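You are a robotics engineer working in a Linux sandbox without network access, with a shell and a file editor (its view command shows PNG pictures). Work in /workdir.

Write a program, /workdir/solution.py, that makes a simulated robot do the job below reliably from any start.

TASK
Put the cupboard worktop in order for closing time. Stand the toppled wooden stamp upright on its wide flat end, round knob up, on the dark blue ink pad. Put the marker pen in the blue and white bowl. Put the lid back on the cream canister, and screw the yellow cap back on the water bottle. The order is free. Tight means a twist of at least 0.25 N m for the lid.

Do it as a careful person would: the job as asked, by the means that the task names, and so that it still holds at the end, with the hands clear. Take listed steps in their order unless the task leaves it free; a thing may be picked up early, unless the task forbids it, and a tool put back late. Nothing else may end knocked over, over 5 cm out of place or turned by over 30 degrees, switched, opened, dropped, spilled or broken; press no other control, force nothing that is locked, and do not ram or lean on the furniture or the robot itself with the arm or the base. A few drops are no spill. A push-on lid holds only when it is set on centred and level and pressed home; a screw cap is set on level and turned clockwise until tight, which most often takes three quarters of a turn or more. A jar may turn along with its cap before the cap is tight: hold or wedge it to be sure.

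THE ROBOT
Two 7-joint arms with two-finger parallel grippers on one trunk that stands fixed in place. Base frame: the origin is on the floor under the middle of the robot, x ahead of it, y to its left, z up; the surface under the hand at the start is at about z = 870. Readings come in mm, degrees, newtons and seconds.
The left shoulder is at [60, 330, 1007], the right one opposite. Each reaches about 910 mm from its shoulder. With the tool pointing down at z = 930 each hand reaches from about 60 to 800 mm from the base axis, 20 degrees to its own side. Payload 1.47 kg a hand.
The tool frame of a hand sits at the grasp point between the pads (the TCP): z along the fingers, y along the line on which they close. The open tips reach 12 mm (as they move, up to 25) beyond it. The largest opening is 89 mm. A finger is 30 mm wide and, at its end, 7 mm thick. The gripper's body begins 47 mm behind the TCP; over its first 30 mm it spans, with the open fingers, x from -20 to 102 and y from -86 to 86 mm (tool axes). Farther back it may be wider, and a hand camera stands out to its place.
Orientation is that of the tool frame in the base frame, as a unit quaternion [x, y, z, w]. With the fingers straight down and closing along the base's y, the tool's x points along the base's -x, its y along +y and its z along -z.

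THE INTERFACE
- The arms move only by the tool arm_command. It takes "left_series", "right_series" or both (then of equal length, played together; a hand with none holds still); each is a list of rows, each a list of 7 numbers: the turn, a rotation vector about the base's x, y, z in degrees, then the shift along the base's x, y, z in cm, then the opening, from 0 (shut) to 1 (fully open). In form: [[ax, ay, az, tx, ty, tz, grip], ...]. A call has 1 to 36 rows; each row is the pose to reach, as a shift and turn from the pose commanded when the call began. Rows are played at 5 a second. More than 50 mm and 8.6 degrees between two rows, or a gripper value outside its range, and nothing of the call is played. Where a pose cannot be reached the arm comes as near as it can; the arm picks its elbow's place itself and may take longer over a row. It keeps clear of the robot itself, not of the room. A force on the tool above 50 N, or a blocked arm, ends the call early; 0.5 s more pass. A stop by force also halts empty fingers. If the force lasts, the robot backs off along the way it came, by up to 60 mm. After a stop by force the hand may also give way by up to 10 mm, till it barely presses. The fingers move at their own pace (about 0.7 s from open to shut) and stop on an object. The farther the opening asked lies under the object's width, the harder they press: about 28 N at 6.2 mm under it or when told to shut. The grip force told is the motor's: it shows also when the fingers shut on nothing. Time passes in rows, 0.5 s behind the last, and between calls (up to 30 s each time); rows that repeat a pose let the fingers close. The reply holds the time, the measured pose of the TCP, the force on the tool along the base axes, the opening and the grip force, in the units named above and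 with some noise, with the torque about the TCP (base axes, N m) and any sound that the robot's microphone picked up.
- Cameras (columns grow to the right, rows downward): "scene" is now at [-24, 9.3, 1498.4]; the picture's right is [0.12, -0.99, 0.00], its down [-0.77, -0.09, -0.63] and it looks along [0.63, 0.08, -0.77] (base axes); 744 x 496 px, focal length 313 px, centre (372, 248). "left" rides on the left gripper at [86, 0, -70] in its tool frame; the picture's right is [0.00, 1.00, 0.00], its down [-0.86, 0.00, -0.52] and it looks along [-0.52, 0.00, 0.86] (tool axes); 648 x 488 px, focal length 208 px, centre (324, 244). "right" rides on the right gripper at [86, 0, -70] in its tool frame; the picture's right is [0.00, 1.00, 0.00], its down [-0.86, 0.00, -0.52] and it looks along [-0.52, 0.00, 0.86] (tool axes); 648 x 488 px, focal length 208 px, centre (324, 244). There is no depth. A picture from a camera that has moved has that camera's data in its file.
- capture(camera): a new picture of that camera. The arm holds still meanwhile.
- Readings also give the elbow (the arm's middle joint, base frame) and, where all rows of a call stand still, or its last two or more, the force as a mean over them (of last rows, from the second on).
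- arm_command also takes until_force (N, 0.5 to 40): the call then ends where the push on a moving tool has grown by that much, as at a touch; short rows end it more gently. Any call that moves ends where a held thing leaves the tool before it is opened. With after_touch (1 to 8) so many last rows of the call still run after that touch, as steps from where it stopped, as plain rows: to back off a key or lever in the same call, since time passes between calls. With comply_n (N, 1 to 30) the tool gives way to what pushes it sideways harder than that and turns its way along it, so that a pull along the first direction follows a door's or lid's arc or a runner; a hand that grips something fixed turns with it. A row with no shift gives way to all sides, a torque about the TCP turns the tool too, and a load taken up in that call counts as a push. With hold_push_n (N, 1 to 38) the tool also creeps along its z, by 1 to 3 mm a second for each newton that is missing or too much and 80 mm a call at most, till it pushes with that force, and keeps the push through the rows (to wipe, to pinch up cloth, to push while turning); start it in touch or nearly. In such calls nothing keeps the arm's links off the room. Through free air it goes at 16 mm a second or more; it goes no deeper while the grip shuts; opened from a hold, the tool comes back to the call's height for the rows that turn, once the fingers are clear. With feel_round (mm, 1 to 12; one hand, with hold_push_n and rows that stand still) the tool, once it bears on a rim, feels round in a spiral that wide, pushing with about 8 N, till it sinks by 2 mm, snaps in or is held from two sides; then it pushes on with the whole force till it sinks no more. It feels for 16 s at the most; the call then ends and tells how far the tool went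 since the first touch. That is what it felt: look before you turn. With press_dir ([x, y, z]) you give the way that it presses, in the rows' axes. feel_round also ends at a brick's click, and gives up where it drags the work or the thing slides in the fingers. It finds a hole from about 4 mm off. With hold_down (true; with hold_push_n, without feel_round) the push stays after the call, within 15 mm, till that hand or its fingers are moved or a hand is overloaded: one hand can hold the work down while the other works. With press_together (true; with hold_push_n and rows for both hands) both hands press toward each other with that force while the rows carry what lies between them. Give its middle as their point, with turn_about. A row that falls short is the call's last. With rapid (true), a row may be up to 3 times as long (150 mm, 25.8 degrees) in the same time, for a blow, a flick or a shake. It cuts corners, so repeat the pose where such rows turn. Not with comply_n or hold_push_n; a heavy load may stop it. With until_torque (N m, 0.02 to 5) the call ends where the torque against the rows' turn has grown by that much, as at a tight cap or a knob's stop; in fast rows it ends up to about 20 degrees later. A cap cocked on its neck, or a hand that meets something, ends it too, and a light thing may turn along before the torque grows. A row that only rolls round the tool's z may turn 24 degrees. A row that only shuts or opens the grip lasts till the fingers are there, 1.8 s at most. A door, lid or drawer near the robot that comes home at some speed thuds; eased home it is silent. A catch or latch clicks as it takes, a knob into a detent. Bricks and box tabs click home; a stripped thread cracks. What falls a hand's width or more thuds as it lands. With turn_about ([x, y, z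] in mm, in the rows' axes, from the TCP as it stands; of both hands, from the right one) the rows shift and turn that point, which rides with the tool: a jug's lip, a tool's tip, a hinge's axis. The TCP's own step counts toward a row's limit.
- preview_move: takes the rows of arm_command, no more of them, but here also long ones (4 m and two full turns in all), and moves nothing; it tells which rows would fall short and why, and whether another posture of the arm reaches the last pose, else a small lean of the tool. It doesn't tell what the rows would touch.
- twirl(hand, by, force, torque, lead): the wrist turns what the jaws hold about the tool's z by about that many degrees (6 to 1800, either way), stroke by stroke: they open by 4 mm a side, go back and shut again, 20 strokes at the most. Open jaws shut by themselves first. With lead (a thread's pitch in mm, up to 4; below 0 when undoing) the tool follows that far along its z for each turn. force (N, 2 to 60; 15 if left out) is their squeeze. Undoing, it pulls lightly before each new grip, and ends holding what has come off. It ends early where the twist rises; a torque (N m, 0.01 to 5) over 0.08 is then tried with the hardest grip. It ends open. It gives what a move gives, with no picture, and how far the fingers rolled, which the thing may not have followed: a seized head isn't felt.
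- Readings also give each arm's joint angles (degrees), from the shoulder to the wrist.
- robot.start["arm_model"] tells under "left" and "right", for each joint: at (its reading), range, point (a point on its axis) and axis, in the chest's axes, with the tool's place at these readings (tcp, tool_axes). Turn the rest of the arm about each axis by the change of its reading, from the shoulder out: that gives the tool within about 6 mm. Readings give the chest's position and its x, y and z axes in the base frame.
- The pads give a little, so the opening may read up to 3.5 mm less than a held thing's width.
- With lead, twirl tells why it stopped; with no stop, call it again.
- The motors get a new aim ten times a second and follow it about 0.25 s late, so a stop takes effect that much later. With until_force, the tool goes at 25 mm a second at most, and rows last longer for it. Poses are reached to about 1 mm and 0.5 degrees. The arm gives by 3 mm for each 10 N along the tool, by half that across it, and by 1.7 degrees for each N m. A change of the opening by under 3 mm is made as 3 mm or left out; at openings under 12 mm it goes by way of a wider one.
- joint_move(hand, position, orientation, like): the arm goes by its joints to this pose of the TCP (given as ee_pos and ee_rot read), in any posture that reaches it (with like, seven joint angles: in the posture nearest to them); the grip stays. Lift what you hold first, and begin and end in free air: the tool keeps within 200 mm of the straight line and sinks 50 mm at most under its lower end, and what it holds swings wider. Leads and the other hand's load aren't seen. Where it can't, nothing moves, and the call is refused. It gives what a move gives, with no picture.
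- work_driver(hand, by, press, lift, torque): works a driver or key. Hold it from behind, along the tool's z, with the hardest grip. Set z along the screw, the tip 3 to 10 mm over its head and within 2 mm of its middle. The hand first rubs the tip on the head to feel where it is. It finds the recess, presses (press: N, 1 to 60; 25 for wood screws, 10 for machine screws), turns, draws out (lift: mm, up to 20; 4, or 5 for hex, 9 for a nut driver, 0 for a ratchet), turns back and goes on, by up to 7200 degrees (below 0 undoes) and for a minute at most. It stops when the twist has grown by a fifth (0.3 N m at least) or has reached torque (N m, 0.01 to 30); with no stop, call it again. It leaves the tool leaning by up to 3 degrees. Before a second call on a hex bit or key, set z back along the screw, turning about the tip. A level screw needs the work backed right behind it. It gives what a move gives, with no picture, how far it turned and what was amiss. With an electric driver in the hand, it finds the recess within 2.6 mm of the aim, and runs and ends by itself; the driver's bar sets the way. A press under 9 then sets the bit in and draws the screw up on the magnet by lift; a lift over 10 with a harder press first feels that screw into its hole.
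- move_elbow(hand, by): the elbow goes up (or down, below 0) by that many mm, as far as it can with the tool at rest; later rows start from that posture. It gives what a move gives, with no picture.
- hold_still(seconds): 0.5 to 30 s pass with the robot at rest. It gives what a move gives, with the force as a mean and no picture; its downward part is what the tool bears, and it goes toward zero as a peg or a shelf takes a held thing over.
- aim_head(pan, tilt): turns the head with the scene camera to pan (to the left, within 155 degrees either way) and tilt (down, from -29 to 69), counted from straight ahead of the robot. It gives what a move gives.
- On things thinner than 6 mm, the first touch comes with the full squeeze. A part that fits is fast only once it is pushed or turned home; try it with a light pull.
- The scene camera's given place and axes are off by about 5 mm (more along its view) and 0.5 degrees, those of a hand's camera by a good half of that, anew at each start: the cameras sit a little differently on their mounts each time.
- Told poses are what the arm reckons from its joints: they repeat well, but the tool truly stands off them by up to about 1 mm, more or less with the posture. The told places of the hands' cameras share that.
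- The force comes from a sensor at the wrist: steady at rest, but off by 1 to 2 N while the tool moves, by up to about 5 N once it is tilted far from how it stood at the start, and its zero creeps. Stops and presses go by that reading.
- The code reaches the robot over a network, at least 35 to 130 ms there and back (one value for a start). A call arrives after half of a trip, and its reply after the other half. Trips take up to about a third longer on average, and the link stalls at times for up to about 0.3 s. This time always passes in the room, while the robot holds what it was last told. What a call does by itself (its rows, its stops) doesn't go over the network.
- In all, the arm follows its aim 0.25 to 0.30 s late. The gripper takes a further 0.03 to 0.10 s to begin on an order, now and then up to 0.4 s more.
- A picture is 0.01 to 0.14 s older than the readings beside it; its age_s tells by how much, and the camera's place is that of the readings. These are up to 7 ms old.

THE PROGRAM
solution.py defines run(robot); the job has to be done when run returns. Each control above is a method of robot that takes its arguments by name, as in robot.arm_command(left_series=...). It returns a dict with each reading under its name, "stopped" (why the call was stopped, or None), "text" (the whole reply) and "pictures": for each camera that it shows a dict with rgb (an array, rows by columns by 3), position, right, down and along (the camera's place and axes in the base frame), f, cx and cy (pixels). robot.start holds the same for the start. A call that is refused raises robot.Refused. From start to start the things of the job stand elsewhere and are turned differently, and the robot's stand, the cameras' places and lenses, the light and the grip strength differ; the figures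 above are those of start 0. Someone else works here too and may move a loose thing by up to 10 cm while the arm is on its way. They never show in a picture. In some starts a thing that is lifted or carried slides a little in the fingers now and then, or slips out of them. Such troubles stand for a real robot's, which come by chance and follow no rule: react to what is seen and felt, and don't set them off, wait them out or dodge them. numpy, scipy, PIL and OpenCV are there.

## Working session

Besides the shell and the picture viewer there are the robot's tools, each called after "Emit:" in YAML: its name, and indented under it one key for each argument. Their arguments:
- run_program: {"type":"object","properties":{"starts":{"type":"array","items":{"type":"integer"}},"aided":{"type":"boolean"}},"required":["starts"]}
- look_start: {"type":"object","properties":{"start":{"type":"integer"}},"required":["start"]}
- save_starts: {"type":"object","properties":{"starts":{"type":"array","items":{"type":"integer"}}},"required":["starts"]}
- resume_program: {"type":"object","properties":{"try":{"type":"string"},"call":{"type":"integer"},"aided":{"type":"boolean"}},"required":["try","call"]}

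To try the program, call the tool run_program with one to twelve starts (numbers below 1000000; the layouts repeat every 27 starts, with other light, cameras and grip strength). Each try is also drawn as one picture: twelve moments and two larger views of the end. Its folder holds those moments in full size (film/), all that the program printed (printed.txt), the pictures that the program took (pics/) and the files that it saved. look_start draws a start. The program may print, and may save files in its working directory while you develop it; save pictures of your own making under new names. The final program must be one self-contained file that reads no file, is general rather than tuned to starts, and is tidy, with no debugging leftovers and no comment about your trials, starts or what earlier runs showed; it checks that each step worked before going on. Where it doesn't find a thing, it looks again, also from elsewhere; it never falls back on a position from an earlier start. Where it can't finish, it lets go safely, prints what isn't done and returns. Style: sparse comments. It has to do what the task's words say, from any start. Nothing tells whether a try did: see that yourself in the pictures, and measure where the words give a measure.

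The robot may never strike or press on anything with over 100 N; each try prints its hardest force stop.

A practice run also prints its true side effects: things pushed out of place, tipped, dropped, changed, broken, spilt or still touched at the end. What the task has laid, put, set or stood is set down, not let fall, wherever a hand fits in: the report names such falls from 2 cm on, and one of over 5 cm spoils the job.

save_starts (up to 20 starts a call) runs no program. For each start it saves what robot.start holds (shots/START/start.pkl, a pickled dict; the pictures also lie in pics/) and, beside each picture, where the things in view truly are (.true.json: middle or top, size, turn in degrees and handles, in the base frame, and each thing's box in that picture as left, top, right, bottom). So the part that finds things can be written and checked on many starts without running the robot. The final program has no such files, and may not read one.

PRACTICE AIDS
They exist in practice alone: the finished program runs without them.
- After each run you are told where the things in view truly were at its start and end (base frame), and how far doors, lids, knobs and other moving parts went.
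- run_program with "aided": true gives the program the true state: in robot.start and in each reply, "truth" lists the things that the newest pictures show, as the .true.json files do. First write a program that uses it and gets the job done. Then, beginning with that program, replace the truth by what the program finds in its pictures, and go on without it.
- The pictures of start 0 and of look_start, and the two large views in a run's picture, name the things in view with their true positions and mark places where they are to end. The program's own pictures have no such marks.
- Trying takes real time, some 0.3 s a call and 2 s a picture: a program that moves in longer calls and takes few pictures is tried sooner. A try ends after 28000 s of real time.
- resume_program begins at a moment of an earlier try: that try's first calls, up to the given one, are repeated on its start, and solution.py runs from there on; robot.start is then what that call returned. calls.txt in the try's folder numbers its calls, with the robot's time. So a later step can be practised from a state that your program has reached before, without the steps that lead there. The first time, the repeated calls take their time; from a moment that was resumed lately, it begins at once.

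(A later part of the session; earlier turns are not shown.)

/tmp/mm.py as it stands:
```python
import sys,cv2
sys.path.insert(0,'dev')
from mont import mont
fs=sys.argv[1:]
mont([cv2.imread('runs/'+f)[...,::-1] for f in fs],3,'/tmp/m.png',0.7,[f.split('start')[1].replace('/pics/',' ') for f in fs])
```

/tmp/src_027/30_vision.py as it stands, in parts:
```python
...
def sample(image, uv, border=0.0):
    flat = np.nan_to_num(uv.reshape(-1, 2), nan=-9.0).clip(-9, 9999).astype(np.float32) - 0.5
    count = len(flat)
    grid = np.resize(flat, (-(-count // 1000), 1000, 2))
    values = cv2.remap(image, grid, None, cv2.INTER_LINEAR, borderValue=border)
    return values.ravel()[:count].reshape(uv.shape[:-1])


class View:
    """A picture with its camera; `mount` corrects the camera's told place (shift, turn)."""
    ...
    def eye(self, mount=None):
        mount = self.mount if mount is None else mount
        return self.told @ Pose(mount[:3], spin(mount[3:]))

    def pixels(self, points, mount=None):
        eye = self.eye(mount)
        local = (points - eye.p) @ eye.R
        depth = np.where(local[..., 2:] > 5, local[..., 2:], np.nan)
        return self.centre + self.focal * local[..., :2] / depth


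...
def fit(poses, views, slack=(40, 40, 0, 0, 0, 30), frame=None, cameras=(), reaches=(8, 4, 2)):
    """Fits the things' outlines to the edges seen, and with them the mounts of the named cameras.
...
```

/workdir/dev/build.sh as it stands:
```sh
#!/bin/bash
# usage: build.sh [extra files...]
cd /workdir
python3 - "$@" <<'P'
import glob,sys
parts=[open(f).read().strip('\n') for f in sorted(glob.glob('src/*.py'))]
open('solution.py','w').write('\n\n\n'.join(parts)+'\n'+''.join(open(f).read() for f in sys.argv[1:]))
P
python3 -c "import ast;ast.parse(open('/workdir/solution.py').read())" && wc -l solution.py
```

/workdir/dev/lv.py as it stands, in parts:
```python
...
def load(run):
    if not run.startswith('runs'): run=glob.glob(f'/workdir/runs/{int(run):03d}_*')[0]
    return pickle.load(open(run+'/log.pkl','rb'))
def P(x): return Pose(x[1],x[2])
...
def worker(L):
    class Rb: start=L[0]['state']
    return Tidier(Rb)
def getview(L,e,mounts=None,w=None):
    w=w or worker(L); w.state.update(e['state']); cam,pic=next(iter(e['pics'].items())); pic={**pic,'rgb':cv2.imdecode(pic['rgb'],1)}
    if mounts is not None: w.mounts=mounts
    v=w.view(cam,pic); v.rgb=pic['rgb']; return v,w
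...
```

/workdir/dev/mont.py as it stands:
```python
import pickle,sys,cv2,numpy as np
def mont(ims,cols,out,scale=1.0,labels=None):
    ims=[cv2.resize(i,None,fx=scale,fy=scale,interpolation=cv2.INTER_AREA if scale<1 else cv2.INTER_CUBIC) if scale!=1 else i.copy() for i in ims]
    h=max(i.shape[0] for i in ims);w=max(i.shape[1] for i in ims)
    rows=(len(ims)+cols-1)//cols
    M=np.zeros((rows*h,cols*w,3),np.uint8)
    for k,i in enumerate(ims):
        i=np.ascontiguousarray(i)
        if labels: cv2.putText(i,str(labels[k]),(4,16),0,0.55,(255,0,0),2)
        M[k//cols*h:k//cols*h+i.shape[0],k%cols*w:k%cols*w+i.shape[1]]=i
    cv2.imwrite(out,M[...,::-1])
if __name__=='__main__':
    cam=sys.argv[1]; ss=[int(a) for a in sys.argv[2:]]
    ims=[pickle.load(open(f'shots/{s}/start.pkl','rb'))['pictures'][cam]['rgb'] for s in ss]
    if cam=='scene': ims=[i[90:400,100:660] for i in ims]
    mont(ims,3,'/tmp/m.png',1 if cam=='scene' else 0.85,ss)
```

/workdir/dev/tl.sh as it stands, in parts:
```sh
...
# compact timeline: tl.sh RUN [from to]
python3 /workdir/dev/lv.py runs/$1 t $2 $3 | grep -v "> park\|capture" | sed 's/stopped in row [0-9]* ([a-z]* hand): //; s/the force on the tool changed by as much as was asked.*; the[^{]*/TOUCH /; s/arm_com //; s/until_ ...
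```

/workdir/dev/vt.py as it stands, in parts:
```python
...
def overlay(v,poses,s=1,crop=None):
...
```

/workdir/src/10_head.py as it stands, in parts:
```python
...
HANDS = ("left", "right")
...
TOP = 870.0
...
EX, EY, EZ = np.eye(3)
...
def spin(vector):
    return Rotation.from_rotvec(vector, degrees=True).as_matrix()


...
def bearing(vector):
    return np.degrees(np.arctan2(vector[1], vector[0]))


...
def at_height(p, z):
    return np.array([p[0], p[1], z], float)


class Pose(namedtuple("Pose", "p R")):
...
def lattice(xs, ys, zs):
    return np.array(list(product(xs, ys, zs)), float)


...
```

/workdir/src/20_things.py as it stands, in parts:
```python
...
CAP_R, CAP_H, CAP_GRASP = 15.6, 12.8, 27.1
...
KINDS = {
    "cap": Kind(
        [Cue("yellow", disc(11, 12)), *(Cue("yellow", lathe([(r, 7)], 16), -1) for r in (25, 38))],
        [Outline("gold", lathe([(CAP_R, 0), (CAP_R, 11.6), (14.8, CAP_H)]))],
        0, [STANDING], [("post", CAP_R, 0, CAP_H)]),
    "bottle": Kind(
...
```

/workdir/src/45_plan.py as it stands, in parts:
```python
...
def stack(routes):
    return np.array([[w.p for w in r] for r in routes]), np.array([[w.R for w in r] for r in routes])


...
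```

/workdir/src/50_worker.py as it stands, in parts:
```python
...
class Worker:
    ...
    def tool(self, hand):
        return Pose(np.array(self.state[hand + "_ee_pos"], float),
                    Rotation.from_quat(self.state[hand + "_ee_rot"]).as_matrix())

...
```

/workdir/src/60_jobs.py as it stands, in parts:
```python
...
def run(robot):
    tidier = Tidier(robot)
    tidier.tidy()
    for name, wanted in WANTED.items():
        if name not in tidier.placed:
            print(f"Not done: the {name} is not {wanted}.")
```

```bash
cd /workdir && ls runs/0[3-4]*/printed.txt | wc -l; cat runs/0[3-4]*/printed.txt | sed 's/stopped in row [0-9]*//' | cut -c1-90 | sort | uniq -c | sort -rn | head -24; grep -l "lid slipped" runs/*/printed.txt; cat src/40_arm.py | sed -n 1,150p; cat dev/mkres.py; cat dev/vt.py | head -40
```

```text
131
     17 Trouble: the stamp slipped out of the fingers.
     11 Trouble: the fingers did not get round the pen.
      7 Trouble: the pad is not where it was.
      7 Trouble: the cap slipped out of the fingers.
      6 Trouble: the pen slipped out of the fingers.
      6 Trouble: FAKE over the pad.
      6 Trouble: FAKE over the canister.
      6 Trouble: FAKE over the bowl.
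      6 Trouble: FAKE over the bottle.
      5 Trouble: the fingers did not get round the stamp.
      3 Trouble: the stamp is not where it was.
      3 Trouble: the right hand was stopped:  (right hand): the held thing left the tool; the comm
      3 Trouble: the pen is not where it was.
      3 Trouble: the cap is upside down.
      3 Trouble: the cap does not go over the neck.
      3 The stamp is laid out in a clear place first.
      3 Not done: the cap is not tight on the bottle.
      2 {'cap'}
      2 left_finger_force: 28.1
      2 head pan, tilt: [0.0, 48.0]
      2 Trouble: the stamp does not sit in the fingers as it should.
      2 Trouble: the fingers did not get round the cap.
      1 {'left': Pose(p=array([ 373.8, -265.9,  982.3]), R=array([[ 0.00000000e+00, -8.66834714e-0
      1 time: 73.6
runs/047_start402/printed.txt
# ---------------------------------------------------------------- the robot's body

def gripper_parts(opening):
    """Convex parts of a gripper in its tool frame, as its own camera sees them."""
    half, tip = opening / 2, tip_depth(opening)
    parts = [lattice((-30, 27), (-52, 52), (-48, -66))]
    for s in (-1, 1):
        pad = lattice((-15, 15), (s * half, s * (half + 8)), [tip])
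        heel = lattice((-15, 15), (s * half, s * (half + 16)), [tip - 40])
        joint = lattice((-15, 15), (s * (half + 2), s * (half + 40)), [tip - 58])
        root = lattice((-15, 15), (s * 10, s * (half / 2 + 66)), [-80])
        parts += [np.vstack(pair) for pair in ((pad, heel), (heel, joint), (joint, root))]
    return parts


def finger_corners(opening):
    half = opening / 2
    return lattice((-15, 15), (-half - 7, -half, half, half + 7), [tip_depth(opening)])


def gripper_balls(opening):
    """Balls (x, y, z, radius) in the tool frame that cover a gripper; the fingertips come first."""
    half, tip = opening / 2, tip_depth(opening)
    rows = [(x, s * (half + 3.5), tip - 5, 5) for s in (-1, 1) for x in (-10, 0, 10)]
    for s in (-1, 1):
        rows += [(-7, s * (half + 6), tip - 19, 9), (7, s * (half + 6), tip - 19, 9),
                 (0, s * (half + 9), tip - 38, 16), (0, s * (half + 26), tip - 60, 16),
                 (0, s * (half / 2 + 48), -76, 17), (0, s * 25, -72, 26), (0, s * 17, -106, 38)]
    rows += [(-43, y, z, 17) for y in (-10, 10) for z in (-89, -111)]
    rows += [(*CAMERA, 24), (95, 0, -84, 20), (62, 0, -100, 18), (0, 0, -150, 43), (0, 0, -195, 46), (0, 0, -242, 48)]
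    return np.array(rows, float)


def solid_distance(solid, points):
    if solid[0] == "box":
        return np.linalg.norm(np.maximum(np.maximum(solid[1] - points, points - solid[2]), 0), axis=-1)
    out, up = np.hypot(points[..., 0], points[..., 1]), points[..., 2]
    if solid[0] == "post":
        return np.hypot(np.maximum(out - solid[1], 0), np.maximum(np.maximum(solid[2] - up, up - solid[3]), 0))
    gaps = []
    for (r0, z0), (r1, z1) in zip(solid[1][:-1], solid[1][1:]):
        t = np.clip(((out - r0) * (r1 - r0) + (up - z0) * (z1 - z0)) / ((r1 - r0) ** 2 + (z1 - z0) ** 2), 0, 1)
        gaps.append(np.hypot(out - r0 - t * (r1 - r0), up - z0 - t * (z1 - z0)))
    return np.min(gaps, 0)


def cover(name):
    """Balls that cover a thing while it is carried."""
    if name == "lid":
        return np.c_[lathe([(40, 14)], 8), np.full(8, 19.0)]
    if name == "pen":
        return np.c_[lattice(np.linspace(-59, 59, 8), [0], [0]), np.full(8, 10.0)]
    if name == "stamp":
        return np.array([(-17, 0, 12, 19), (17, 0, 12, 19), (0, 0, 61, 16)], float)
    return np.array([(0, 0, 10, CAP_R)])


class Room:
    """What an arm has to keep clear of."""

    def __init__(self, things, wall=np.inf, balls=np.zeros((0, 4))):
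        self.things, self.wall, self.balls = things, wall, balls

    def gap(self, points, radii, skip=()):
        gap = np.minimum(self.wall - points[..., 0], 740 - np.abs(points[..., 1]))
        gap = np.minimum(gap, np.hypot(points[..., 0] + 70, points[..., 1]) - 90)
        for name, pose in self.things.items():
            near = np.linalg.norm(points - pose.p, axis=-1) < 400
            if name not in skip and near.any():
                local = pose.inverse()(points[near])
                gap[near] = np.min([gap[near]] + [solid_distance(s, local) for s in KINDS[name].solids], 0)
        flat, centres = points.reshape(-1, 3), self.balls[:, :3]
        squares = (flat ** 2).sum(1)[:, None] + (centres ** 2).sum(1) - 2 * flat @ centres.T
        others = (np.sqrt(np.maximum(squares, 0)) - self.balls[:, 3]).min(1, initial=999).reshape(gap.shape)
        return np.minimum(gap, others - 8) - radii


class Arm:
    """Kinematics of one arm, for many postures at once."""

    def __init__(self, model, chest):
        self.home, self.limits = np.array(model["at"]), np.array(model["range"])
        self.points = chest(model["point"])
        self.axes = np.array(model["axis"]) @ chest.R.T
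        self.axes /= np.linalg.norm(self.axes, axis=1, keepdims=True)
        self.tool = Pose(chest(model["tcp"]),
                         Rotation.from_matrix(chest.R @ np.array(model["tool_axes"]).T).as_matrix())
        self.cross = np.array([np.cross(axis, np.eye(3)).T for axis in self.axes])

    def chain(self, q):
        angles = np.radians(q - self.home)[..., None, None]
        turns = np.eye(3) + np.sin(angles) * self.cross + (1 - np.cos(angles)) * (self.cross @ self.cross)
        R, shift, points, axes = np.eye(3), np.zeros((len(q), 3)), [], []
        for i in range(7):
            points.append(R @ self.points[i] + shift)
            R = R @ turns[:, i]
            axes.append(R @ self.axes[i])
            shift = points[-1] - R @ self.points[i]
        return R @ self.tool.p + shift, R @ self.tool.R, np.stack(points, 1), np.stack(axes, 1)

    def step(self, q, p, R, damping=4.0):
        """The smallest change of the joints toward a pose, as the controller makes it."""
        tcp, now, points, axes = self.chain(q)
        jacobian = np.concatenate([np.cross(axes, tcp[:, None] - points), 200 * axes], 2)
        error = np.c_[p - tcp, 200 * np.radians(turn_between(now, R))]
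        square = np.swapaxes(jacobian, 1, 2) @ jacobian + damping * np.eye(6)
        return np.degrees(jacobian @ np.linalg.solve(square, error[..., None]))[..., 0], np.linalg.norm(error, axis=1)

    def postures(self, p, R, rng):
        """A posture for each pose, from scattered elbow-up guesses."""
        ahead = bearing((p - self.points[0]).T) * np.sign(self.axes[0, 2])
        q = rng.uniform([-40, -30, -45, 70, -150, 10, -170], [40, 30, 45, 150, 150, 110, 170], (len(p), 7))
        q[:, 0] += ahead
        for i in range(36):
            change = self.step(q, p, R, 2000.0 if i < 20 else 4.0)[0]
            q += change * np.minimum(1, 25 / (np.abs(change).max(1, keepdims=True) + 1e-9))
            q[:, 4::2] = wrap(q[:, 4::2])
            q[:, :4] = np.clip(q[:, :4], self.limits[:4, 0], self.limits[:4, 1])
        return q

    def reach(self, p, R):
        """How far from the shoulder the wrist has to be at the least."""
        away = p - 247 * R[..., 2] - self.points[0]
        along = np.sum(away * R[..., 2], -1)
        return np.hypot(along, np.sqrt(np.maximum(np.sum(away ** 2, -1) - along ** 2, 0)) - 76)

    def links(self, points, axes):
        """Centres and radii of balls that cover the arm from its shoulder to its wrist."""
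        shoulder, elbow, wrist = points[:, 1], points[:, 3], points[:, 4]
        line = axes[:, 4] * np.sum((wrist - elbow) * axes[:, 4], 1, keepdims=True)
        # The links pass the elbow and the wrist on one side, which is mirrored between the arms.
        past_elbow, past_wrist = (axes[:, i] * np.sign(self.points[0, 1]) for i in (3, 5))
        centres = [shoulder + (elbow - shoulder) * t for t in (0.0, 0.35, 0.7, 1.0)]
        centres += [elbow + 65 * past_elbow, wrist - 0.84 * line + 62 * past_elbow]
        centres += [wrist - line * t for t in (0.82, 0.62, 0.42, 0.22)]
        centres += [wrist - 0.2 * line + 58 * past_wrist, wrist + 50 * past_wrist, wrist - 18 * past_wrist]
        return np.stack(centres, 1), np.array([80, 75, 72, 72, 56, 56, 56, 52, 52, 54, 38, 46, 46], float)

    def balls(self, q, opening):
        tcp, R, points, axes = self.chain(np.array([q], float))
        centres, radii = self.links(points, axes)
        hand = gripper_balls(opening)
        base = [(*(self.points[0] - EZ * d), 66) for d in (80, 160)]
        return np.vstack([np.c_[centres[0], radii], np.c_[Pose(tcp[0], R[0])(hand[:, :3]), hand[:, 3]], base])


"""mkres.py RUN CALL placed,.. [code] -> /tmp/res.py, an extra that restores the state (dev only)"""
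from rs import *
import base64
L=load(sys.argv[1]); n=int(sys.argv[2]); e=[x for x in L if x['kind']=='call'][n-1]
st={k:v for k,v in L[0]['state'].items() if k not in('pictures','truth')}; st['pictures']={c:{'position':p['position']} for c,p in L[0]['state']['pictures'].items()}
blob=base64.b64encode(pickle.dumps((st,e['state'],e['at'],e['loads'],e['mounts']))).decode()
code=sys.argv[4] if len(sys.argv)>4 else 't.get_ready=t.take_stock; t.tidy(); print(t.placed)'
open('/tmp/res.py','w').write(f'''
def _real_run(robot):
    import base64
    st,state,at,loads,mounts=_pk.loads(base64.b64decode("{blob}"))
    _LOG[0]["state"]=st
    class Rb: start=st
    t=Tidier(Rb); t.robot=robot; t.state.update(state); t.mounts=mounts; t.sightings=dict.fromkeys(HANDS,1)
    t.at={{k:Pose(v[1],v[2]) for k,v in at.items()}}; t.aims={{h:t.tool(h) for h in HANDS}}; t.wall=t.at["bowl"].p[0]+75
    t.grips={{h:t.opening(h) for h in HANDS}}
    t.placed=set({[x for x in sys.argv[3].split(',') if x]!r})
    exec({code!r},globals(),locals())
''')
import sys,pickle,time,glob
sys.path.insert(0,'/workdir/dev')
from summ import things
from mont import mont
for f in sorted(glob.glob('/workdir/src/[1-6]*.py')): exec(compile(open(f).read(),f,'exec'))
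np.set_printoptions(precision=1,suppress=True,linewidth=170)
NM={'cap':'cap','bottle':'water bottle','canister':'canister','lid':'lid','pad':'ink pad','bowl':'cereal bowl','pen':'marker pen','stamp':'rubber stamp','spray':'spray bottle','roll':'roll of bin bags'}
CEN={'stamp':[0,0,39]}
def mkview(cam,pic,read,mount=None):
    parts=[]
    if cam!='scene':
        tool=Pose(np.array(read[cam+'_ee_pos']),Rotation.from_quat(read[cam+'_ee_rot']).as_matrix())
        parts=[tool(p) for p in gripper_parts(read[cam+'_opening'])]
    v=View(cam,pic,np.zeros(6) if mount is None else mount).hiding(parts); v.rgb=pic['rgb']; return v
def overlay(v,poses,s=1,crop=None):
    im=v.rgb.copy(); im[v.free<.5,0]=np.minimum(255,im[v.free<.5,0].astype(int)+50)
    im=cv2.resize(im,None,fx=s,fy=s,interpolation=cv2.INTER_CUBIC)
    for n,p in poses.items():
        if p is None: continue
        for pts in [o.points for o in KINDS[n].outlines] or [KINDS[n].cues[0].points]:
            uv=v.pixels(p(pts))
            if np.isfinite(uv).all(): cv2.polylines(im,[cv2.convexHull(((uv*s-.5)*16).astype(np.int32))],True,(255,0,255),1,cv2.LINE_AA,4)
    if crop is not None:
        c=(v.pixels(crop[0])*s).astype(int); r=crop[1]*s; im=np.pad(im,((r,r),(r,r),(0,0)))[c[1]:c[1]+2*r,c[0]:c[0]+2*r]
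    return im
if __name__=='__main__':
    names=sys.argv[1].split(',') if sys.argv[1]!='all' else list(NM)
    ss=[int(a) for a in sys.argv[2:]] or range(40); res={n:[] for n in names}; tt={n:0 for n in names}; ims=[]
    for s in ss:
        st=pickle.load(open(f'/workdir/shots/{s}/start.pkl','rb')); T=things(s)
        V=[mkview(c,p,st) for c,p in st['pictures'].items()]; P={}
        for n in names:
            t0=time.time(); p=(search(n,V,(190,880,-520,460),TOP,Room({}))+[None])[0]; tt[n]+=time.time()-t0; P[n]=p
            if p is None: print(s,n,'none'); continue
            sc=score(n,p,V)[0]; q=0
            if KINDS[n].outlines: pp,q=fit({n:p},V); p=pp[n]; q=q[n]; P[n]=p
            if NM[n] in T:
                e=apart(p(CEN.get(n,[0,0,0])),T[NM[n]]['centre']); ye=wrap(bearing(p.R[:,0])-T[NM[n]]['yaw']) if KINDS[n].symmetry else 0
                ye=(ye+90)%180-90
                if e>12 or abs(ye)>12: print(s,n,'err',round(e),round(ye),p.p,T[NM[n]]['centre'],round(sc,2),support(KINDS[n].cues,p.p[None],p.R[None],V).T*100)
```

```bash
cd /workdir && dev/build.sh dev/log.py && python3 /tmp/mm.py 047_start409/pics/{234_left,237_left,251_left,280_left,284_left,287_left,290_left,294_left,297_left,309_left,337_left,345_left}.png; sed -n 196,212p runs/047_start409/calls.txt | tr '\n' ';'
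```

```text
1884 solution.py
196 373.3 s arm_command;197 375.8 s arm_command;198 377.3 s arm_command;199 377.4 s capture;200 378.8 s arm_command;201 381.0 s arm_command;202 385.3 s capture;203 385.4 s capture;204 385.6 s capture;205 390.2 s joint_move;206 391.5 s arm_command;207 391.6 s capture;208 391.8 s capture;209 395.1 s arm_command;210 395.2 s capture;211 396.9 s arm_command;212 398.6 s arm_command;
```

View /tmp/m.png

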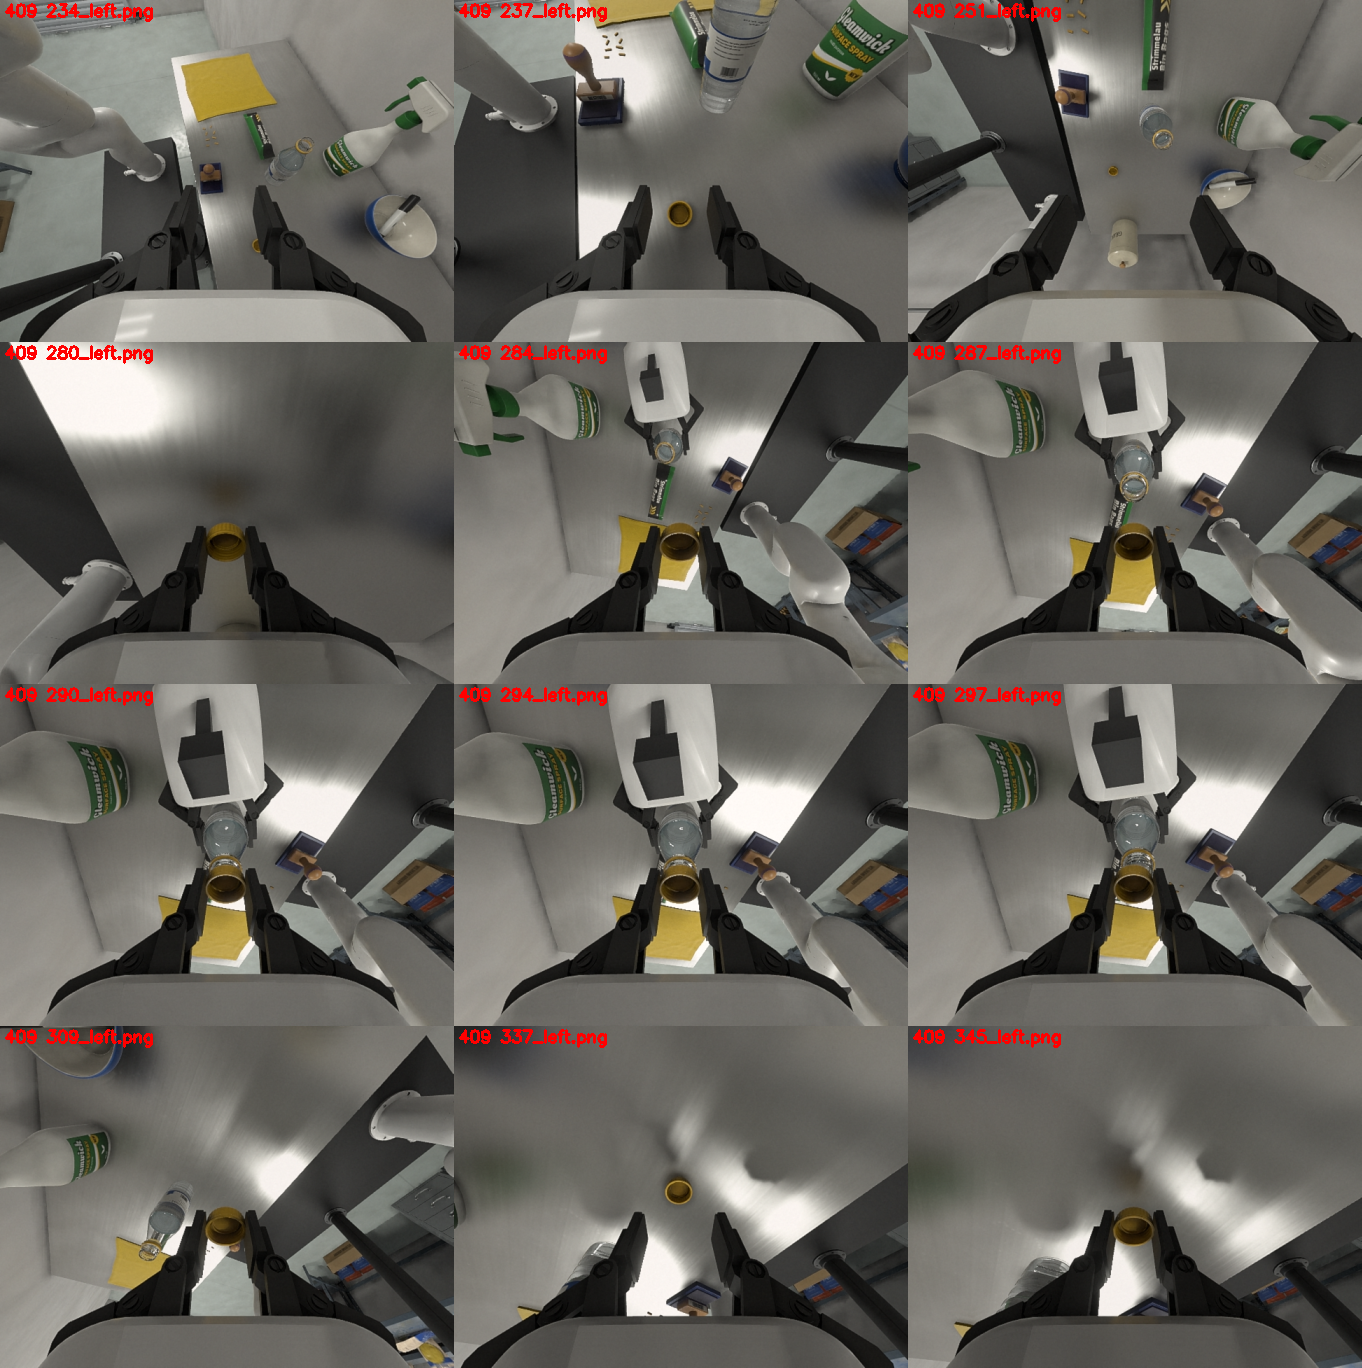

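Emit:
run_program:
  starts: [402,409]
  aided: true

```text
start 402: the program ran to its end; ended at 394 s after 188 calls; force stops 0; side effects: none; picture: runs/048_start402/film.png
truly, at the start (base frame, mm): rubber stamp middle [419.0, 265.0, 886.0], turned 100.0 degrees; ink pad middle [408.0, 80.0, 876.0], turned -145.0 degrees; water bottle middle [615.0, 44.0, 976.0], turned 62.0 degrees; canister middle [423.0, -313.0, 937.0], turned -108.0 degrees; marker pen middle [403.0, -174.0, 879.0], turned -167.0 degrees; cereal bowl middle [798.0, -32.0, 904.0], turned 84.0 degrees
truly, at the end (base frame, mm): rubber stamp middle [409.0, 82.0, 922.0], turned 36.0 degrees; ink pad middle [408.0, 80.0, 876.0], turned -145.0 degrees; water bottle middle [616.0, 44.0, 976.0], turned 62.0 degrees; canister middle [424.0, -313.0, 937.0], turned -108.0 degrees; marker pen middle [815.0, -17.0, 919.0], turned 44.0 degrees; cereal bowl middle [798.0, -32.0, 904.0], turned 83.0 degrees; lid middle [424.0, -313.0, 1012.0], turned 90.0 degrees; roll of bin bags middle [544.0, 280.0, 896.0], turned 90.0 degrees; microfibre cloth middle [499.0, 571.0, 873.0], its own corners [[673.0, 410.0, 873.0], [658.0, 734.0, 873.0], [335.0, 725.0, 874.0], [350.0, 402.0, 873.0]], 100% lying open
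truly, parts that move: spray bottle trigger turns from 0 (shut) to 20 (open) degrees: -0 at the start, -0 to -0 on the way, -0 at the end; right store cupboard door turns from 0 (shut) to 108 (open) degrees: 0 at the start, 0 to 0 on the way, 0 at the end
Trouble: the fingers did not get round the pen.

start 409: the program ran to its end; ended at 317 s after 167 calls; force stops 0; side effects: none; picture: runs/048_start409/film.png
truly, at the start (base frame, mm): rubber stamp middle [369.0, 265.0, 886.0], turned 100.0 degrees; ink pad middle [299.0, 173.0, 876.0], turned 81.0 degrees; water bottle middle [496.0, 124.0, 976.0], turned -143.0 degrees; canister middle [409.0, -346.0, 937.0], turned -142.0 degrees; marker pen middle [403.0, -97.0, 879.0], turned 174.0 degrees; cereal bowl middle [737.0, -90.0, 904.0], turned -79.0 degrees; lid middle [392.0, -50.0, 876.0], turned 90.0 degrees; lid middle [612.0, -250.0, 892.0], turned 90.0 degrees
truly, at the end (base frame, mm): rubber stamp middle [299.0, 173.0, 922.0], turned 31.0 degrees; ink pad middle [299.0, 173.0, 876.0], turned 81.0 degrees; water bottle middle [495.0, 124.0, 976.0], turned -142.0 degrees; canister middle [409.0, -346.0, 937.0], turned -142.0 degrees; marker pen middle [747.0, -70.0, 919.0], turned -119.0 degrees; cereal bowl middle [737.0, -90.0, 904.0], turned -79.0 degrees; lid middle [409.0, -346.0, 1013.0], turned 75.0 degrees; lid middle [495.0, 124.0, 1080.0], turned -164.0 degrees; roll of bin bags middle [494.0, 280.0, 896.0], turned 90.0 degrees; microfibre cloth middle [449.0, 571.0, 873.0], its own corners [[623.0, 411.0, 873.0], [608.0, 734.0, 873.0], [285.0, 725.0, 874.0], [300.0, 402.0, 873.0]], 100% lying open; spray bottle trigger middle [712.0, 157.0, 1095.0],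 turned to -0.0 degrees (shut 0.0, open 20.0)
truly, parts that move: spray bottle trigger turns from 0 (shut) to 20 (open) degrees: -0 at the start, -0 to -0 on the way, -0 at the end; right store cupboard door turns from 0 (shut) to 108 (open) degrees: 0 at the start, 0 to 0 on the way, 0 at the end
```

```bash
cd /workdir && grep -l "upside down" runs/*/printed.txt; cat dev/hollow.py; cat runs/047_start409/pics/281_left.json; cat dev/rs.py | head -20; grep -n "cap_upturned" src/*.py
```

```text
runs/031_start110/printed.txt
runs/047_start409/printed.txt
import sys,os,json; sys.path.insert(0,'/workdir/dev')
from rs import *
import PIL.Image as I
def feat(v,cap):
    far=bearing(cap.p-v.told.p); out=[]
    arcs=np.array([[heading(far+a)*r+EZ*CAP_H for a in range(-60,61,15)] for r in np.arange(4,16,0.5)])+cap.p
    shine=(1-sample(v.layers['black'],v.pixels(arcs))/2).mean(1)
    return shine
rows=[]; ims=[];tags=[]
for run in sorted(glob.glob('runs/0*')):
    if not os.path.exists(run+'/log.pkl') or int(run.split('/')[-1][:3])<20: continue
    L=load(run); n=0
    if 'f' not in L[0]['state'].get('pictures',{}).get('left',{}): pass
    for i,e in enumerate(L):
        if e['kind']=='call':
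            n+=1
            if e['pics']: c=e;k=n
        if e['kind']=='out' and e['fn']=='measure_load' and e['args'][0] in e['loads'] and e['loads'][e['args'][0]][1]=='cap':
            h=e['args'][0]; v,w=getview(L,c,e['mounts']) if 0 else (None,None)
            w=worker(L); w.sightings=dict.fromkeys(HANDS,1); v,w=getview(L,c,e['mounts'],w); cap=w.tool(h)@P(e['loads'][h][2])
            t=truth(c['reply'].get('truth')).get('cap',{})
            rows.append((run[5:],k,t.get('tilt',-1),cap.p[2],feat(v,cap)))
L=load('runs/028_start110'); w=worker(L); mounts=[e for e in L if 'mounts' in e][-1]['mounts']
for f in sorted(glob.glob('runs/027_start110/pics/*_right.png')):
    j=json.load(open(f[:-4]+'.json')); z=j['position'][2]
    if not (abs(z-1002)<2 or abs(z-1222)<2): continue
    v=View('right',{**j,'rgb':np.array(I.open(f).convert('RGB'))},mounts['right']); ax=np.array([j['right'],j['down'],j['along']]).T
    R=ax@np.array([[0,1,0],[-.8575,0,-.5145],[-.5145,0,.8575]]); tool=Pose(np.array(j['position'])-R@[86,0,-70],R)
    p,q=fit({'cap':Pose(tool(EZ*27),np.eye(3))},[v],(2,2,1,0,0,0))
    if q['cap']>0.3: rows.append(('027',f[-13:-10],-1,p['cap'].p[2],feat(v,p['cap'])))
def ratio(s): return s[2:13].mean()/s[17:20].mean()
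rows.sort(key=lambda r:ratio(r[4])); print(len(rows))
for r in rows[:22]+rows[-2:]: print(r[0],r[1],r[2],'z %.0f'%r[3],'%.2f'%ratio(r[4]),(r[4][::2]*100).astype(int))
{"position": [380.3, 35.2, 1001.5], "right": [1.0, 0.0005, 0.0014], "down": [-0.0003, -0.8536, 0.5208], "along": [0.0015, -0.5208, -0.8536], "f": 207.7, "cx": 324.0, "cy": 244.0, "age_s": 0.138}import sys; sys.path.insert(0,'/workdir/dev')
from lv import *
def restore(L,n=None):
    calls=[e for e in L if e['kind']=='call']; e=calls[-1 if n is None else n-1]
    w=worker(L); w.state.update(e['state']); w.sightings=dict.fromkeys(HANDS,1); w.mounts=e['mounts']
    w.at={k:P(v) for k,v in e['at'].items()}; w.loads={h:Load(l[1],P(l[2]),l[3],None) for h,l in e['loads'].items()}
    w.aims={h:w.tool(h) for h in HANDS}; w.wall=max(740,w.at['bowl'].p[0]+75)
    return w,e
if __name__=='__main__':
  for run in ('runs/015_start0','runs/015_start8'):
    L=load(run); w,e=restore(L); h=list(w.loads)[0]
    task=parking(h)._replace(load=carried(*w.loads[h][:2])); way=w.plan(h,task); q=w.joints(h)
    print(q,way.posture,way.cost,way.lead[0].p,way.lead[1].p)
    path=q+np.linspace(0,1,16)[:,None]*(way.posture-q); tcp,R=w.arms[h].chain(path)[:2]
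    print(np.linalg.norm(tcp-np.linspace(tcp[0],tcp[-1],16),axis=1).max(),tcp[:,2].min(),np.degrees(np.arccos(-R[:,2,2])))
    n,e,nxt=captures(L)[-1]; w,e=restore(L,n); v,w=getview(L,e,None,w); v=w.past_loads(v)
    p,qq=fit({'bowl':w.at['bowl']},[v],(30,30,0,0,0,0)); print(p['bowl'].p,qq,score('bowl',p['bowl'],[v]),[support([c],p['bowl'].p[None],np.eye(3)[None],[v]) for c in KINDS['bowl'].cues])
  L=load('runs/015_start2'); V=[]
  for n,e,nxt in captures(L)[:5]:
    w,_=restore(L,20); V.append(getview(L,e,None,w)[0])
src/50_worker.py:39:        self.wall, self.sounds, self.bottle_lift, self.cap_upturned, self.setbacks = np.inf, "", 0.0, False, 0
src/60_jobs.py:229:        place, self.cap_upturned = self.at["cap"], False
src/60_jobs.py:240:        if self.cap_upturned:
src/60_jobs.py:247:        self.cap_upturned = self.setbacks > 0 and self.cap_is_hollow(hand)
src/60_jobs.py:248:        if self.cap_upturned:
```

```bash
cd /workdir && cat > dev/hollow2.py <<'E'
import sys,os,json; sys.path.insert(0,'/workdir/dev')
from rs import *
import PIL.Image as I
from multiprocessing import Pool
def patch(v,cap):
    far=bearing(cap.p-v.told.p); g=np.arange(-18,18.1,0.5)
    pts=lattice(g,g,[CAP_H])@spin(EZ*far).T+cap.p
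    uv=v.pixels(pts); rgb=np.stack([sample(v.rgb[...,i].astype(np.float32),uv) for i in range(3)],1)
    return (2-sample(v.layers['black'],uv)).reshape(len(g),-1),rgb.reshape(len(g),-1,3)
def one(run):
    rows=[]; L=load(run); n=0
    for i,e in enumerate(L):
        if e['kind']=='call':
            n+=1
            if e['pics']: c=e;k=n
        if e['kind']!='out' or L[i-1]['kind']=='trouble': continue
        held=e['fn']=='measure_load' and e['args'][0] in e['loads'] and e['loads'][e['args'][0]][1]=='cap'
        if held or (e['fn']=='locate' and e['args'][0]=='cap'):
            w=worker(L); w.sightings=dict.fromkeys(HANDS,1); v,w=getview(L,c,e['mounts'],w); h=v.camera
            if w.tool(h).R[2,2]>-0.95: continue
            cap=w.tool(h)@P(e['loads'][h][2]) if held else P(e['at']['cap'])
            rows.append((run[5:]+' %d'%k,'held' if held else 'lying',cap.p[2],*patch(v,cap)))
    return rows
def loose(run,ref,hand,ids):
    L=load(ref); mounts=[e for e in L if 'mounts' in e][-1]['mounts']; rows=[]
    for f in sorted(glob.glob(f'{run}/pics/*_{hand}.png')):
        j=json.load(open(f[:-4]+'.json')); z=j['position'][2]
        if ids and int(os.path.basename(f)[:3]) not in ids: continue
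        rgb=np.array(I.open(f).convert('RGB')); v=View(hand,{**j,'rgb':rgb},mounts[hand]); v.rgb=rgb; ax=np.array([j['right'],j['down'],j['along']]).T
        R=ax@np.array([[0,1,0],[-.8575,0,-.5145],[-.5145,0,.8575]]); tool=Pose(np.array(j['position'])-R@[86,0,-70],R)
        if R[2,2]>-0.95: continue
        lying=abs(z-1032)<3
        p,q=fit({'cap':Pose(at_height(tool.p,TOP) if lying else tool(EZ*27),np.eye(3))},[v],(6,6,0,0,0,0) if lying else (2,2,1,0,0,0))
        if q['cap']>0.3: rows.append(('U'+run[5:]+' '+f[-13:].split('/')[-1][:3],'lying' if lying else 'held',p['cap'].p[2],*patch(v,p['cap'])))
    return rows
if __name__=='__main__':
    runs=[r for r in sorted(glob.glob('runs/0*')) if os.path.exists(r+'/log.pkl') and int(r[5:8])>=20]
    with Pool(4) as p: R=sum(p.map(one,runs),[])
    R+=loose('runs/047_start409','runs/048_start409','left',(94,100,275,280,284,287,309,337,344))
    R+=loose('runs/027_start110','runs/028_start110','right',None)
    pickle.dump(R,open('/tmp/caps.pkl','wb')); print(len(R))
E
timeout 560 python3 dev/hollow2.py && cat > /tmp/hf.py <<'E'
import pickle,numpy as np,sys,cv2
sys.path.insert(0,'dev'); from mont import mont
R=pickle.load(open('/tmp/caps.pkl','rb')); g=np.arange(-18,18.1,0.5); X,Y=np.meshgrid(g,g,indexing='ij'); r=np.hypot(X,Y); a=np.degrees(np.arctan2(Y,X))
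def f(s): return np.percentile(s[r<10.5],15)/np.median(s[(r>12.5)&(r<14.2)])
def f2(s): return np.percentile(s[r<10.5],15)/np.percentile(s[r<14],90)
ims=[];tags=[]
for kind in ('held','lying'):
    S=sorted([x for x in R if x[1]==kind],key=lambda x:f(x[3])); print(kind,len(S),[round(float(f(x[3])),2) for x in S[::max(1,len(S)//20)]])
    for x in S[:36 if kind=='held' else 24]:
        ims.append(cv2.resize(np.clip(x[4][::-1]*1.3,0,255).astype(np.uint8),(110,110))); tags.append('%s%.2f %.2f'%('U' if x[0][0]=='U' else '',f(x[3]),f2(x[3])))
    print([x[0] for x in S[:30]])
mont(ims,12,'/tmp/m.png',1,tags)
E
python3 /tmp/hf.py
```

```text
384
held 252 [0.2, 0.38, 0.76, 0.84, 0.87, 0.89, 0.92, 0.94, 0.95, 0.97, 0.98, 0.99, 0.99, 1.01, 1.03, 1.05, 1.07, 1.1, 1.14, 1.2, 1.29]
['U027_start110 298', '031_start110 40', 'U027_start110 110', 'U047_start409 100', 'U027_start110 369', 'U027_start110 372', 'U027_start110 114', 'U047_start409 344', 'U027_start110 319', 'U027_start110 388', 'U047_start409 309', 'U027_start110 133', 'U027_start110 116', 'U027_start110 354', 'U027_start110 303', 'U027_start110 301', '031_start110 135', '032_start46 44', '034_start73 44', '046_start324 39', '026_start19 44', '038_start93 105', '038_start93 45', '020_start24 43', '033_start51 43', '021_start12 48', '039_start201 46', '039_start93 49', '032_start53 43', '026_start19 102']
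lying 132 [0.35, 0.71, 0.86, 0.91, 0.92, 0.94, 0.95, 0.95, 0.96, 0.96, 0.96, 0.97, 0.97, 0.97, 0.98, 0.98, 0.99, 0.99, 1.0, 1.0, 1.02, 1.05]
['U047_start409 094', 'U027_start110 293', 'U027_start110 105', '031_start110 35', 'U047_start409 337', 'U027_start110 347', 'U047_start409 275', '032_start48 35', '033_start54 34', '042_start318 34', '034_start64 34', '028_start108 34', '026_start10 35', '046_start324 34', '033_start55 34', '020_start1 39', '048_start402 37', '021_start1 35', '038_start78 106', '038_start77 34', '038_start78 38', '020_start1 118', '020_start11 386', '020_start26 33', '046_start330 35', '021_start11 244', '032_start53 38', '020_start11 302', '032_start45 34', '034_start65 35']
```

View /tmp/m.png

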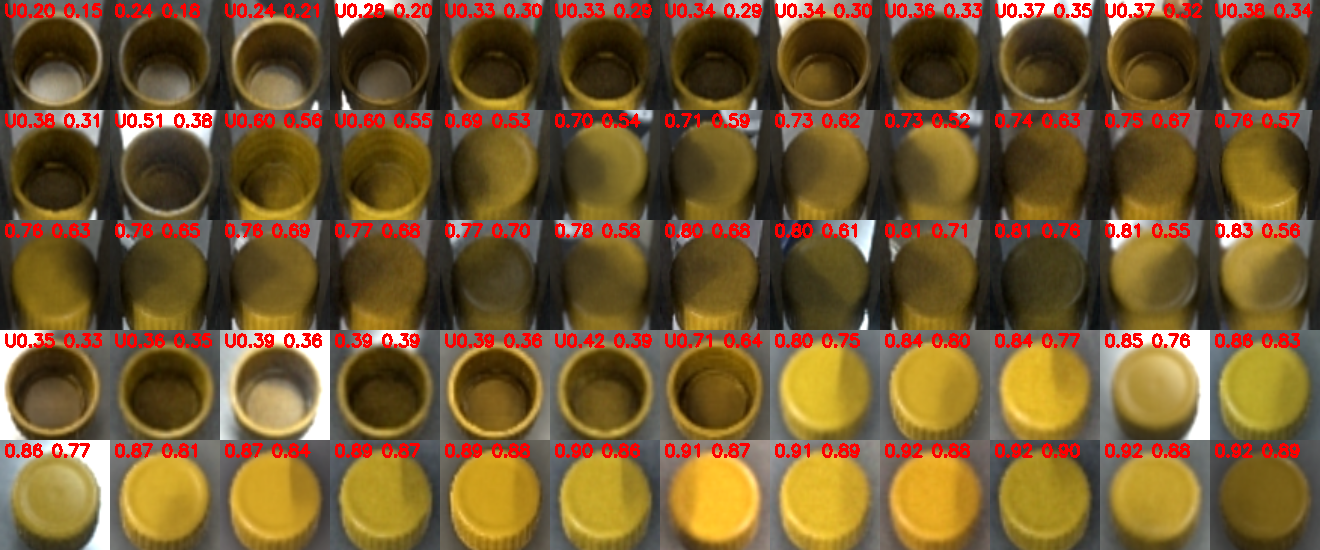

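```bash
cd /workdir && cat > /tmp/hf2.py <<'E'
import pickle,numpy as np,sys,cv2
R=pickle.load(open('/tmp/caps.pkl','rb'))
def at(s,r,a):
    a=np.radians(a); x=(r[:,None]*np.cos(a)+18)*2; y=(r[:,None]*np.sin(a)+18)*2
    return cv2.remap(s.astype(np.float32),y.astype(np.float32),x.astype(np.float32),cv2.INTER_LINEAR)
A=np.arange(0,360,15.)
F={
 'minmax med':lambda s:np.median(at(s,np.arange(6,11.1,1),A).min(0)/at(s,np.arange(12,14.6,.5),A).max(0)),
 'minmax 70':lambda s:np.percentile(at(s,np.arange(6,11.1,1),A).min(0)/at(s,np.arange(12,14.6,.5),A).max(0),70),
 'mean med':lambda s:np.median(at(s,np.arange(7,10.1,1),A).mean(0)/at(s,np.arange(12,14.6,.5),A).max(0)),
 'mean/13 med':lambda s:np.median(at(s,np.arange(7,10.1,1),A).mean(0)/at(s,np.arange(12.5,14.1,.5),A).mean(0)),
 'mean/13 mean':lambda s:np.mean(at(s,np.arange(7,10.1,1),A).mean(0)/at(s,np.arange(12.5,14.1,.5),A).mean(0)),
 'ringmean':lambda s:at(s,np.array([7,8.5,10.]),A).mean()/at(s,np.array([13,14.]),A).mean(),
}
up=lambda x:x[0][0]=='U' or x[0] in('031_start110 40','031_start110 35')
for src in ('shine','raw'):
  for k,f in F.items():
    for kind in ('held','lying'):
        g=lambda x:f(x[3] if src=='shine' else cv2.GaussianBlur(x[4].mean(2),(0,0),1))
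        P=sorted(g(x) for x in R if x[1]==kind and up(x)); N=sorted(g(x) for x in R if x[1]==kind and not up(x))
        print(src,k,kind,np.round(P[-4:],2),np.round(N[:4],2))
E
python3 /tmp/hf2.py
```

```text
shine minmax med held [0.79 0.92 0.92 1.  ] [0.65 0.72 0.73 0.73]
shine minmax med lying [0.38 0.53 0.97 1.  ] [0.89 0.89 0.9  0.9 ]
shine minmax 70 held [1.04 1.06 1.08 1.11] [0.85 0.86 0.86 0.87]
shine minmax 70 lying [0.67 0.76 0.98 1.  ] [0.92 0.92 0.92 0.92]
shine mean med held [0.83 0.96 0.97 1.2 ] [0.67 0.75 0.75 0.75]
shine mean med lying [0.46 0.6  0.98 1.  ] [0.92 0.92 0.93 0.93]
shine mean/13 med held [0.99 1.03 1.04 1.36] [0.9  0.92 0.93 0.93]
shine mean/13 med lying [0.59 0.74 0.99 1.01] [0.97 0.98 0.98 0.98]
shine mean/13 mean held [1.13 1.14 1.15 1.52] [0.98 1.02 1.03 1.03]
shine mean/13 mean lying [0.77 0.88 0.99 1.09] [0.97 0.97 0.98 0.98]
shine ringmean held [1.03 1.05 1.05 1.43] [0.87 0.88 0.92 0.93]
shine ringmean lying [0.67 0.75 0.99 1.1 ] [0.97 0.97 0.97 0.98]
raw minmax med held [0.81 0.92 0.93 1.01] [0.64 0.71 0.71 0.71]
raw minmax med lying [0.37 0.51 0.96 0.97] [0.73 0.8  0.81 0.82]
raw minmax 70 held [1.04 1.07 1.08 1.12] [0.86 0.87 0.88 0.88]
raw minmax 70 lying [0.66 0.75 0.98 1.03] [0.9 0.9 0.9 0.9]
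raw mean med held [0.83 0.96 0.97 1.21] [0.66 0.73 0.75 0.75]
raw mean med lying [0.46 0.58 0.97 1.06] [0.85 0.87 0.9  0.91]
raw mean/13 med held [0.98 1.03 1.04 1.38] [0.9  0.92 0.93 0.93]
raw mean/13 med lying [0.6  0.74 0.98 1.16] [0.96 0.96 0.97 0.97]
raw mean/13 mean held [1.13 1.14 1.15 1.54] [0.99 1.01 1.02 1.03]
raw mean/13 mean lying [0.77 0.89 0.98 1.21] [0.97 0.97 0.97 0.97]
raw ringmean held [1.03 1.05 1.05 1.45] [0.82 0.87 0.87 0.89]
raw ringmean lying [0.65 0.75 0.99 1.18] [0.97 0.97 0.97 0.97]
```

```bash
cd /workdir && cat >> /tmp/hf2.py <<'E'
sys.path.insert(0,'dev'); from mont import mont
S=sorted([x for x in R if up(x)],key=lambda x:(x[1],F['minmax med'](x[3])))
S+=sorted([x for x in R if not up(x)],key=lambda x:F['minmax med'](x[3]))[:6]
mont([cv2.resize(np.clip(x[4][::-1]*1.3,0,255).astype(np.uint8),(125,125)) for x in S],10,'/tmp/m.png',1,['%s%s %.2f'%(x[1][0],x[0][-3:],F['minmax med'](x[3])) for x in S])
E
python3 /tmp/hf2.py >/dev/null
```

```text
(no output)
```

View /tmp/m.png

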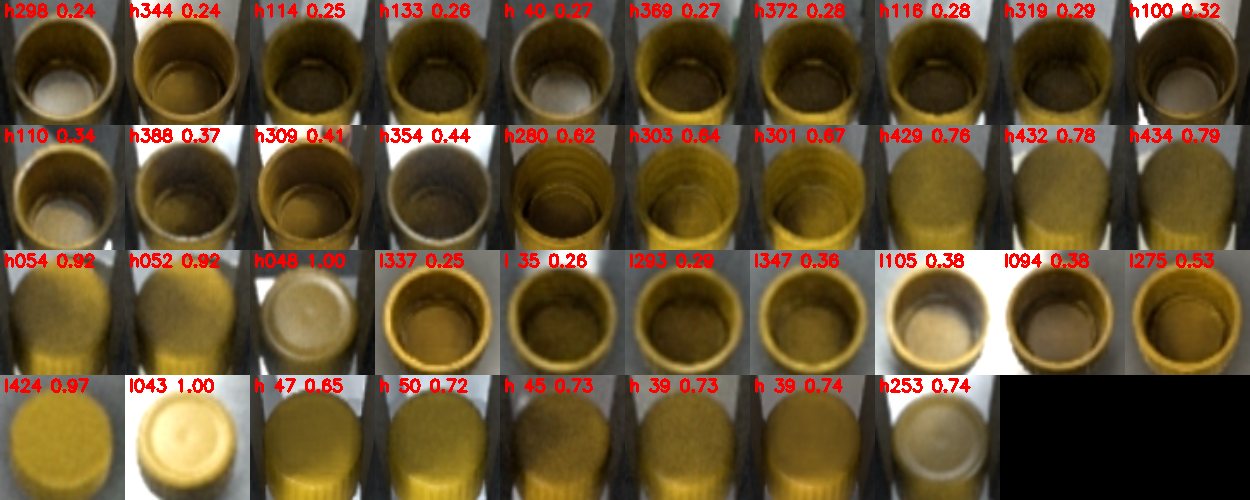

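```bash
cd /workdir && cat > dev/dish.py <<'E'
import sys,os,json; sys.path.insert(0,'/workdir/dev')
from rs import *
import PIL.Image as I
L=load('runs/048_start402'); mounts=[e for e in L if 'mounts' in e][-1]['mounts']
def vw(run,name):
    f=f'{run}/pics/{name}'; j=json.load(open(f+'.json')); cam=name.split('_')[1]
    rgb=np.array(I.open(f+'.png').convert('RGB')); v=View(cam,{**j,'rgb':rgb},mounts[cam]); v.rgb=rgb; return v
Vs=[vw('runs/047_start402',n) for n in ('105_scene','107_right','116_right','131_right','134_right','149_right')]
if __name__=='__main__':
    KINDS['x']=KINDS['lid']._replace(outlines=KINDS['lid'].outlines[:1])
    def hit(v,z):
        m=cv2.GaussianBlur(v.layers['cream'],(0,0),6); best=None
        g=lattice(np.arange(560,800,4),np.arange(-330,-100,4),[z]); s=sample(m,v.pixels(g)); return g[s>0.9*s.max()].mean(0)
    print([hit(v,TOP+35) for v in Vs]); c=hit(Vs[3],TOP+35); res=[]
    for tilt,yaw in [(0,0)]+[(25,y) for y in range(0,360,60)]:
        p=Pose(at_height(c,TOP+42),spin(EZ*yaw)@spin(EY*(180-tilt)))
        for _ in range(2): pp,q=fit({'x':p},Vs,(30,30,20,20,20,0),reaches=(12,8,4,2)); p=pp['x']
        print(tilt,yaw,p.p,'lean %.1f bearing %.0f q %.2f'%(p.lean,bearing(p.R[:,2]),q['x'])); res.append((q['x'],p))
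    p=max(res,key=lambda r:r[0])[1]
    mont([overlay(v,{'lid':p},3,(p.p,65)) for v in Vs],3,'/tmp/m.png')
E
python3 dev/dish.py
```

```text
[array([ 709.3, -215.8,  905. ]), array([ 710.3, -215.8,  905. ]), array([ 712.1, -217.2,  905. ]), array([ 711.2, -217.5,  905. ]), array([ 711.6, -215.6,  905. ]), array([ 721.3, -225.4,  905. ])]
0 0 [ 704.7 -217.7  909.1] lean 148.3 bearing 29 q 0.95
25 0 [ 704.7 -217.5  909.5] lean 149.0 bearing 28 q 0.97
25 60 [ 704.7 -217.9  909.4] lean 148.2 bearing 30 q 0.97
25 120 [ 704.8 -217.8  909.1] lean 148.1 bearing 29 q 0.95
25 180 [ 704.6 -217.5  909.5] lean 149.3 bearing 27 q 0.97
25 240 [ 704.7 -217.5  909.4] lean 149.2 bearing 27 q 0.95
25 300 [ 704.7 -217.7  909.1] lean 148.4 bearing 28 q 0.96
```

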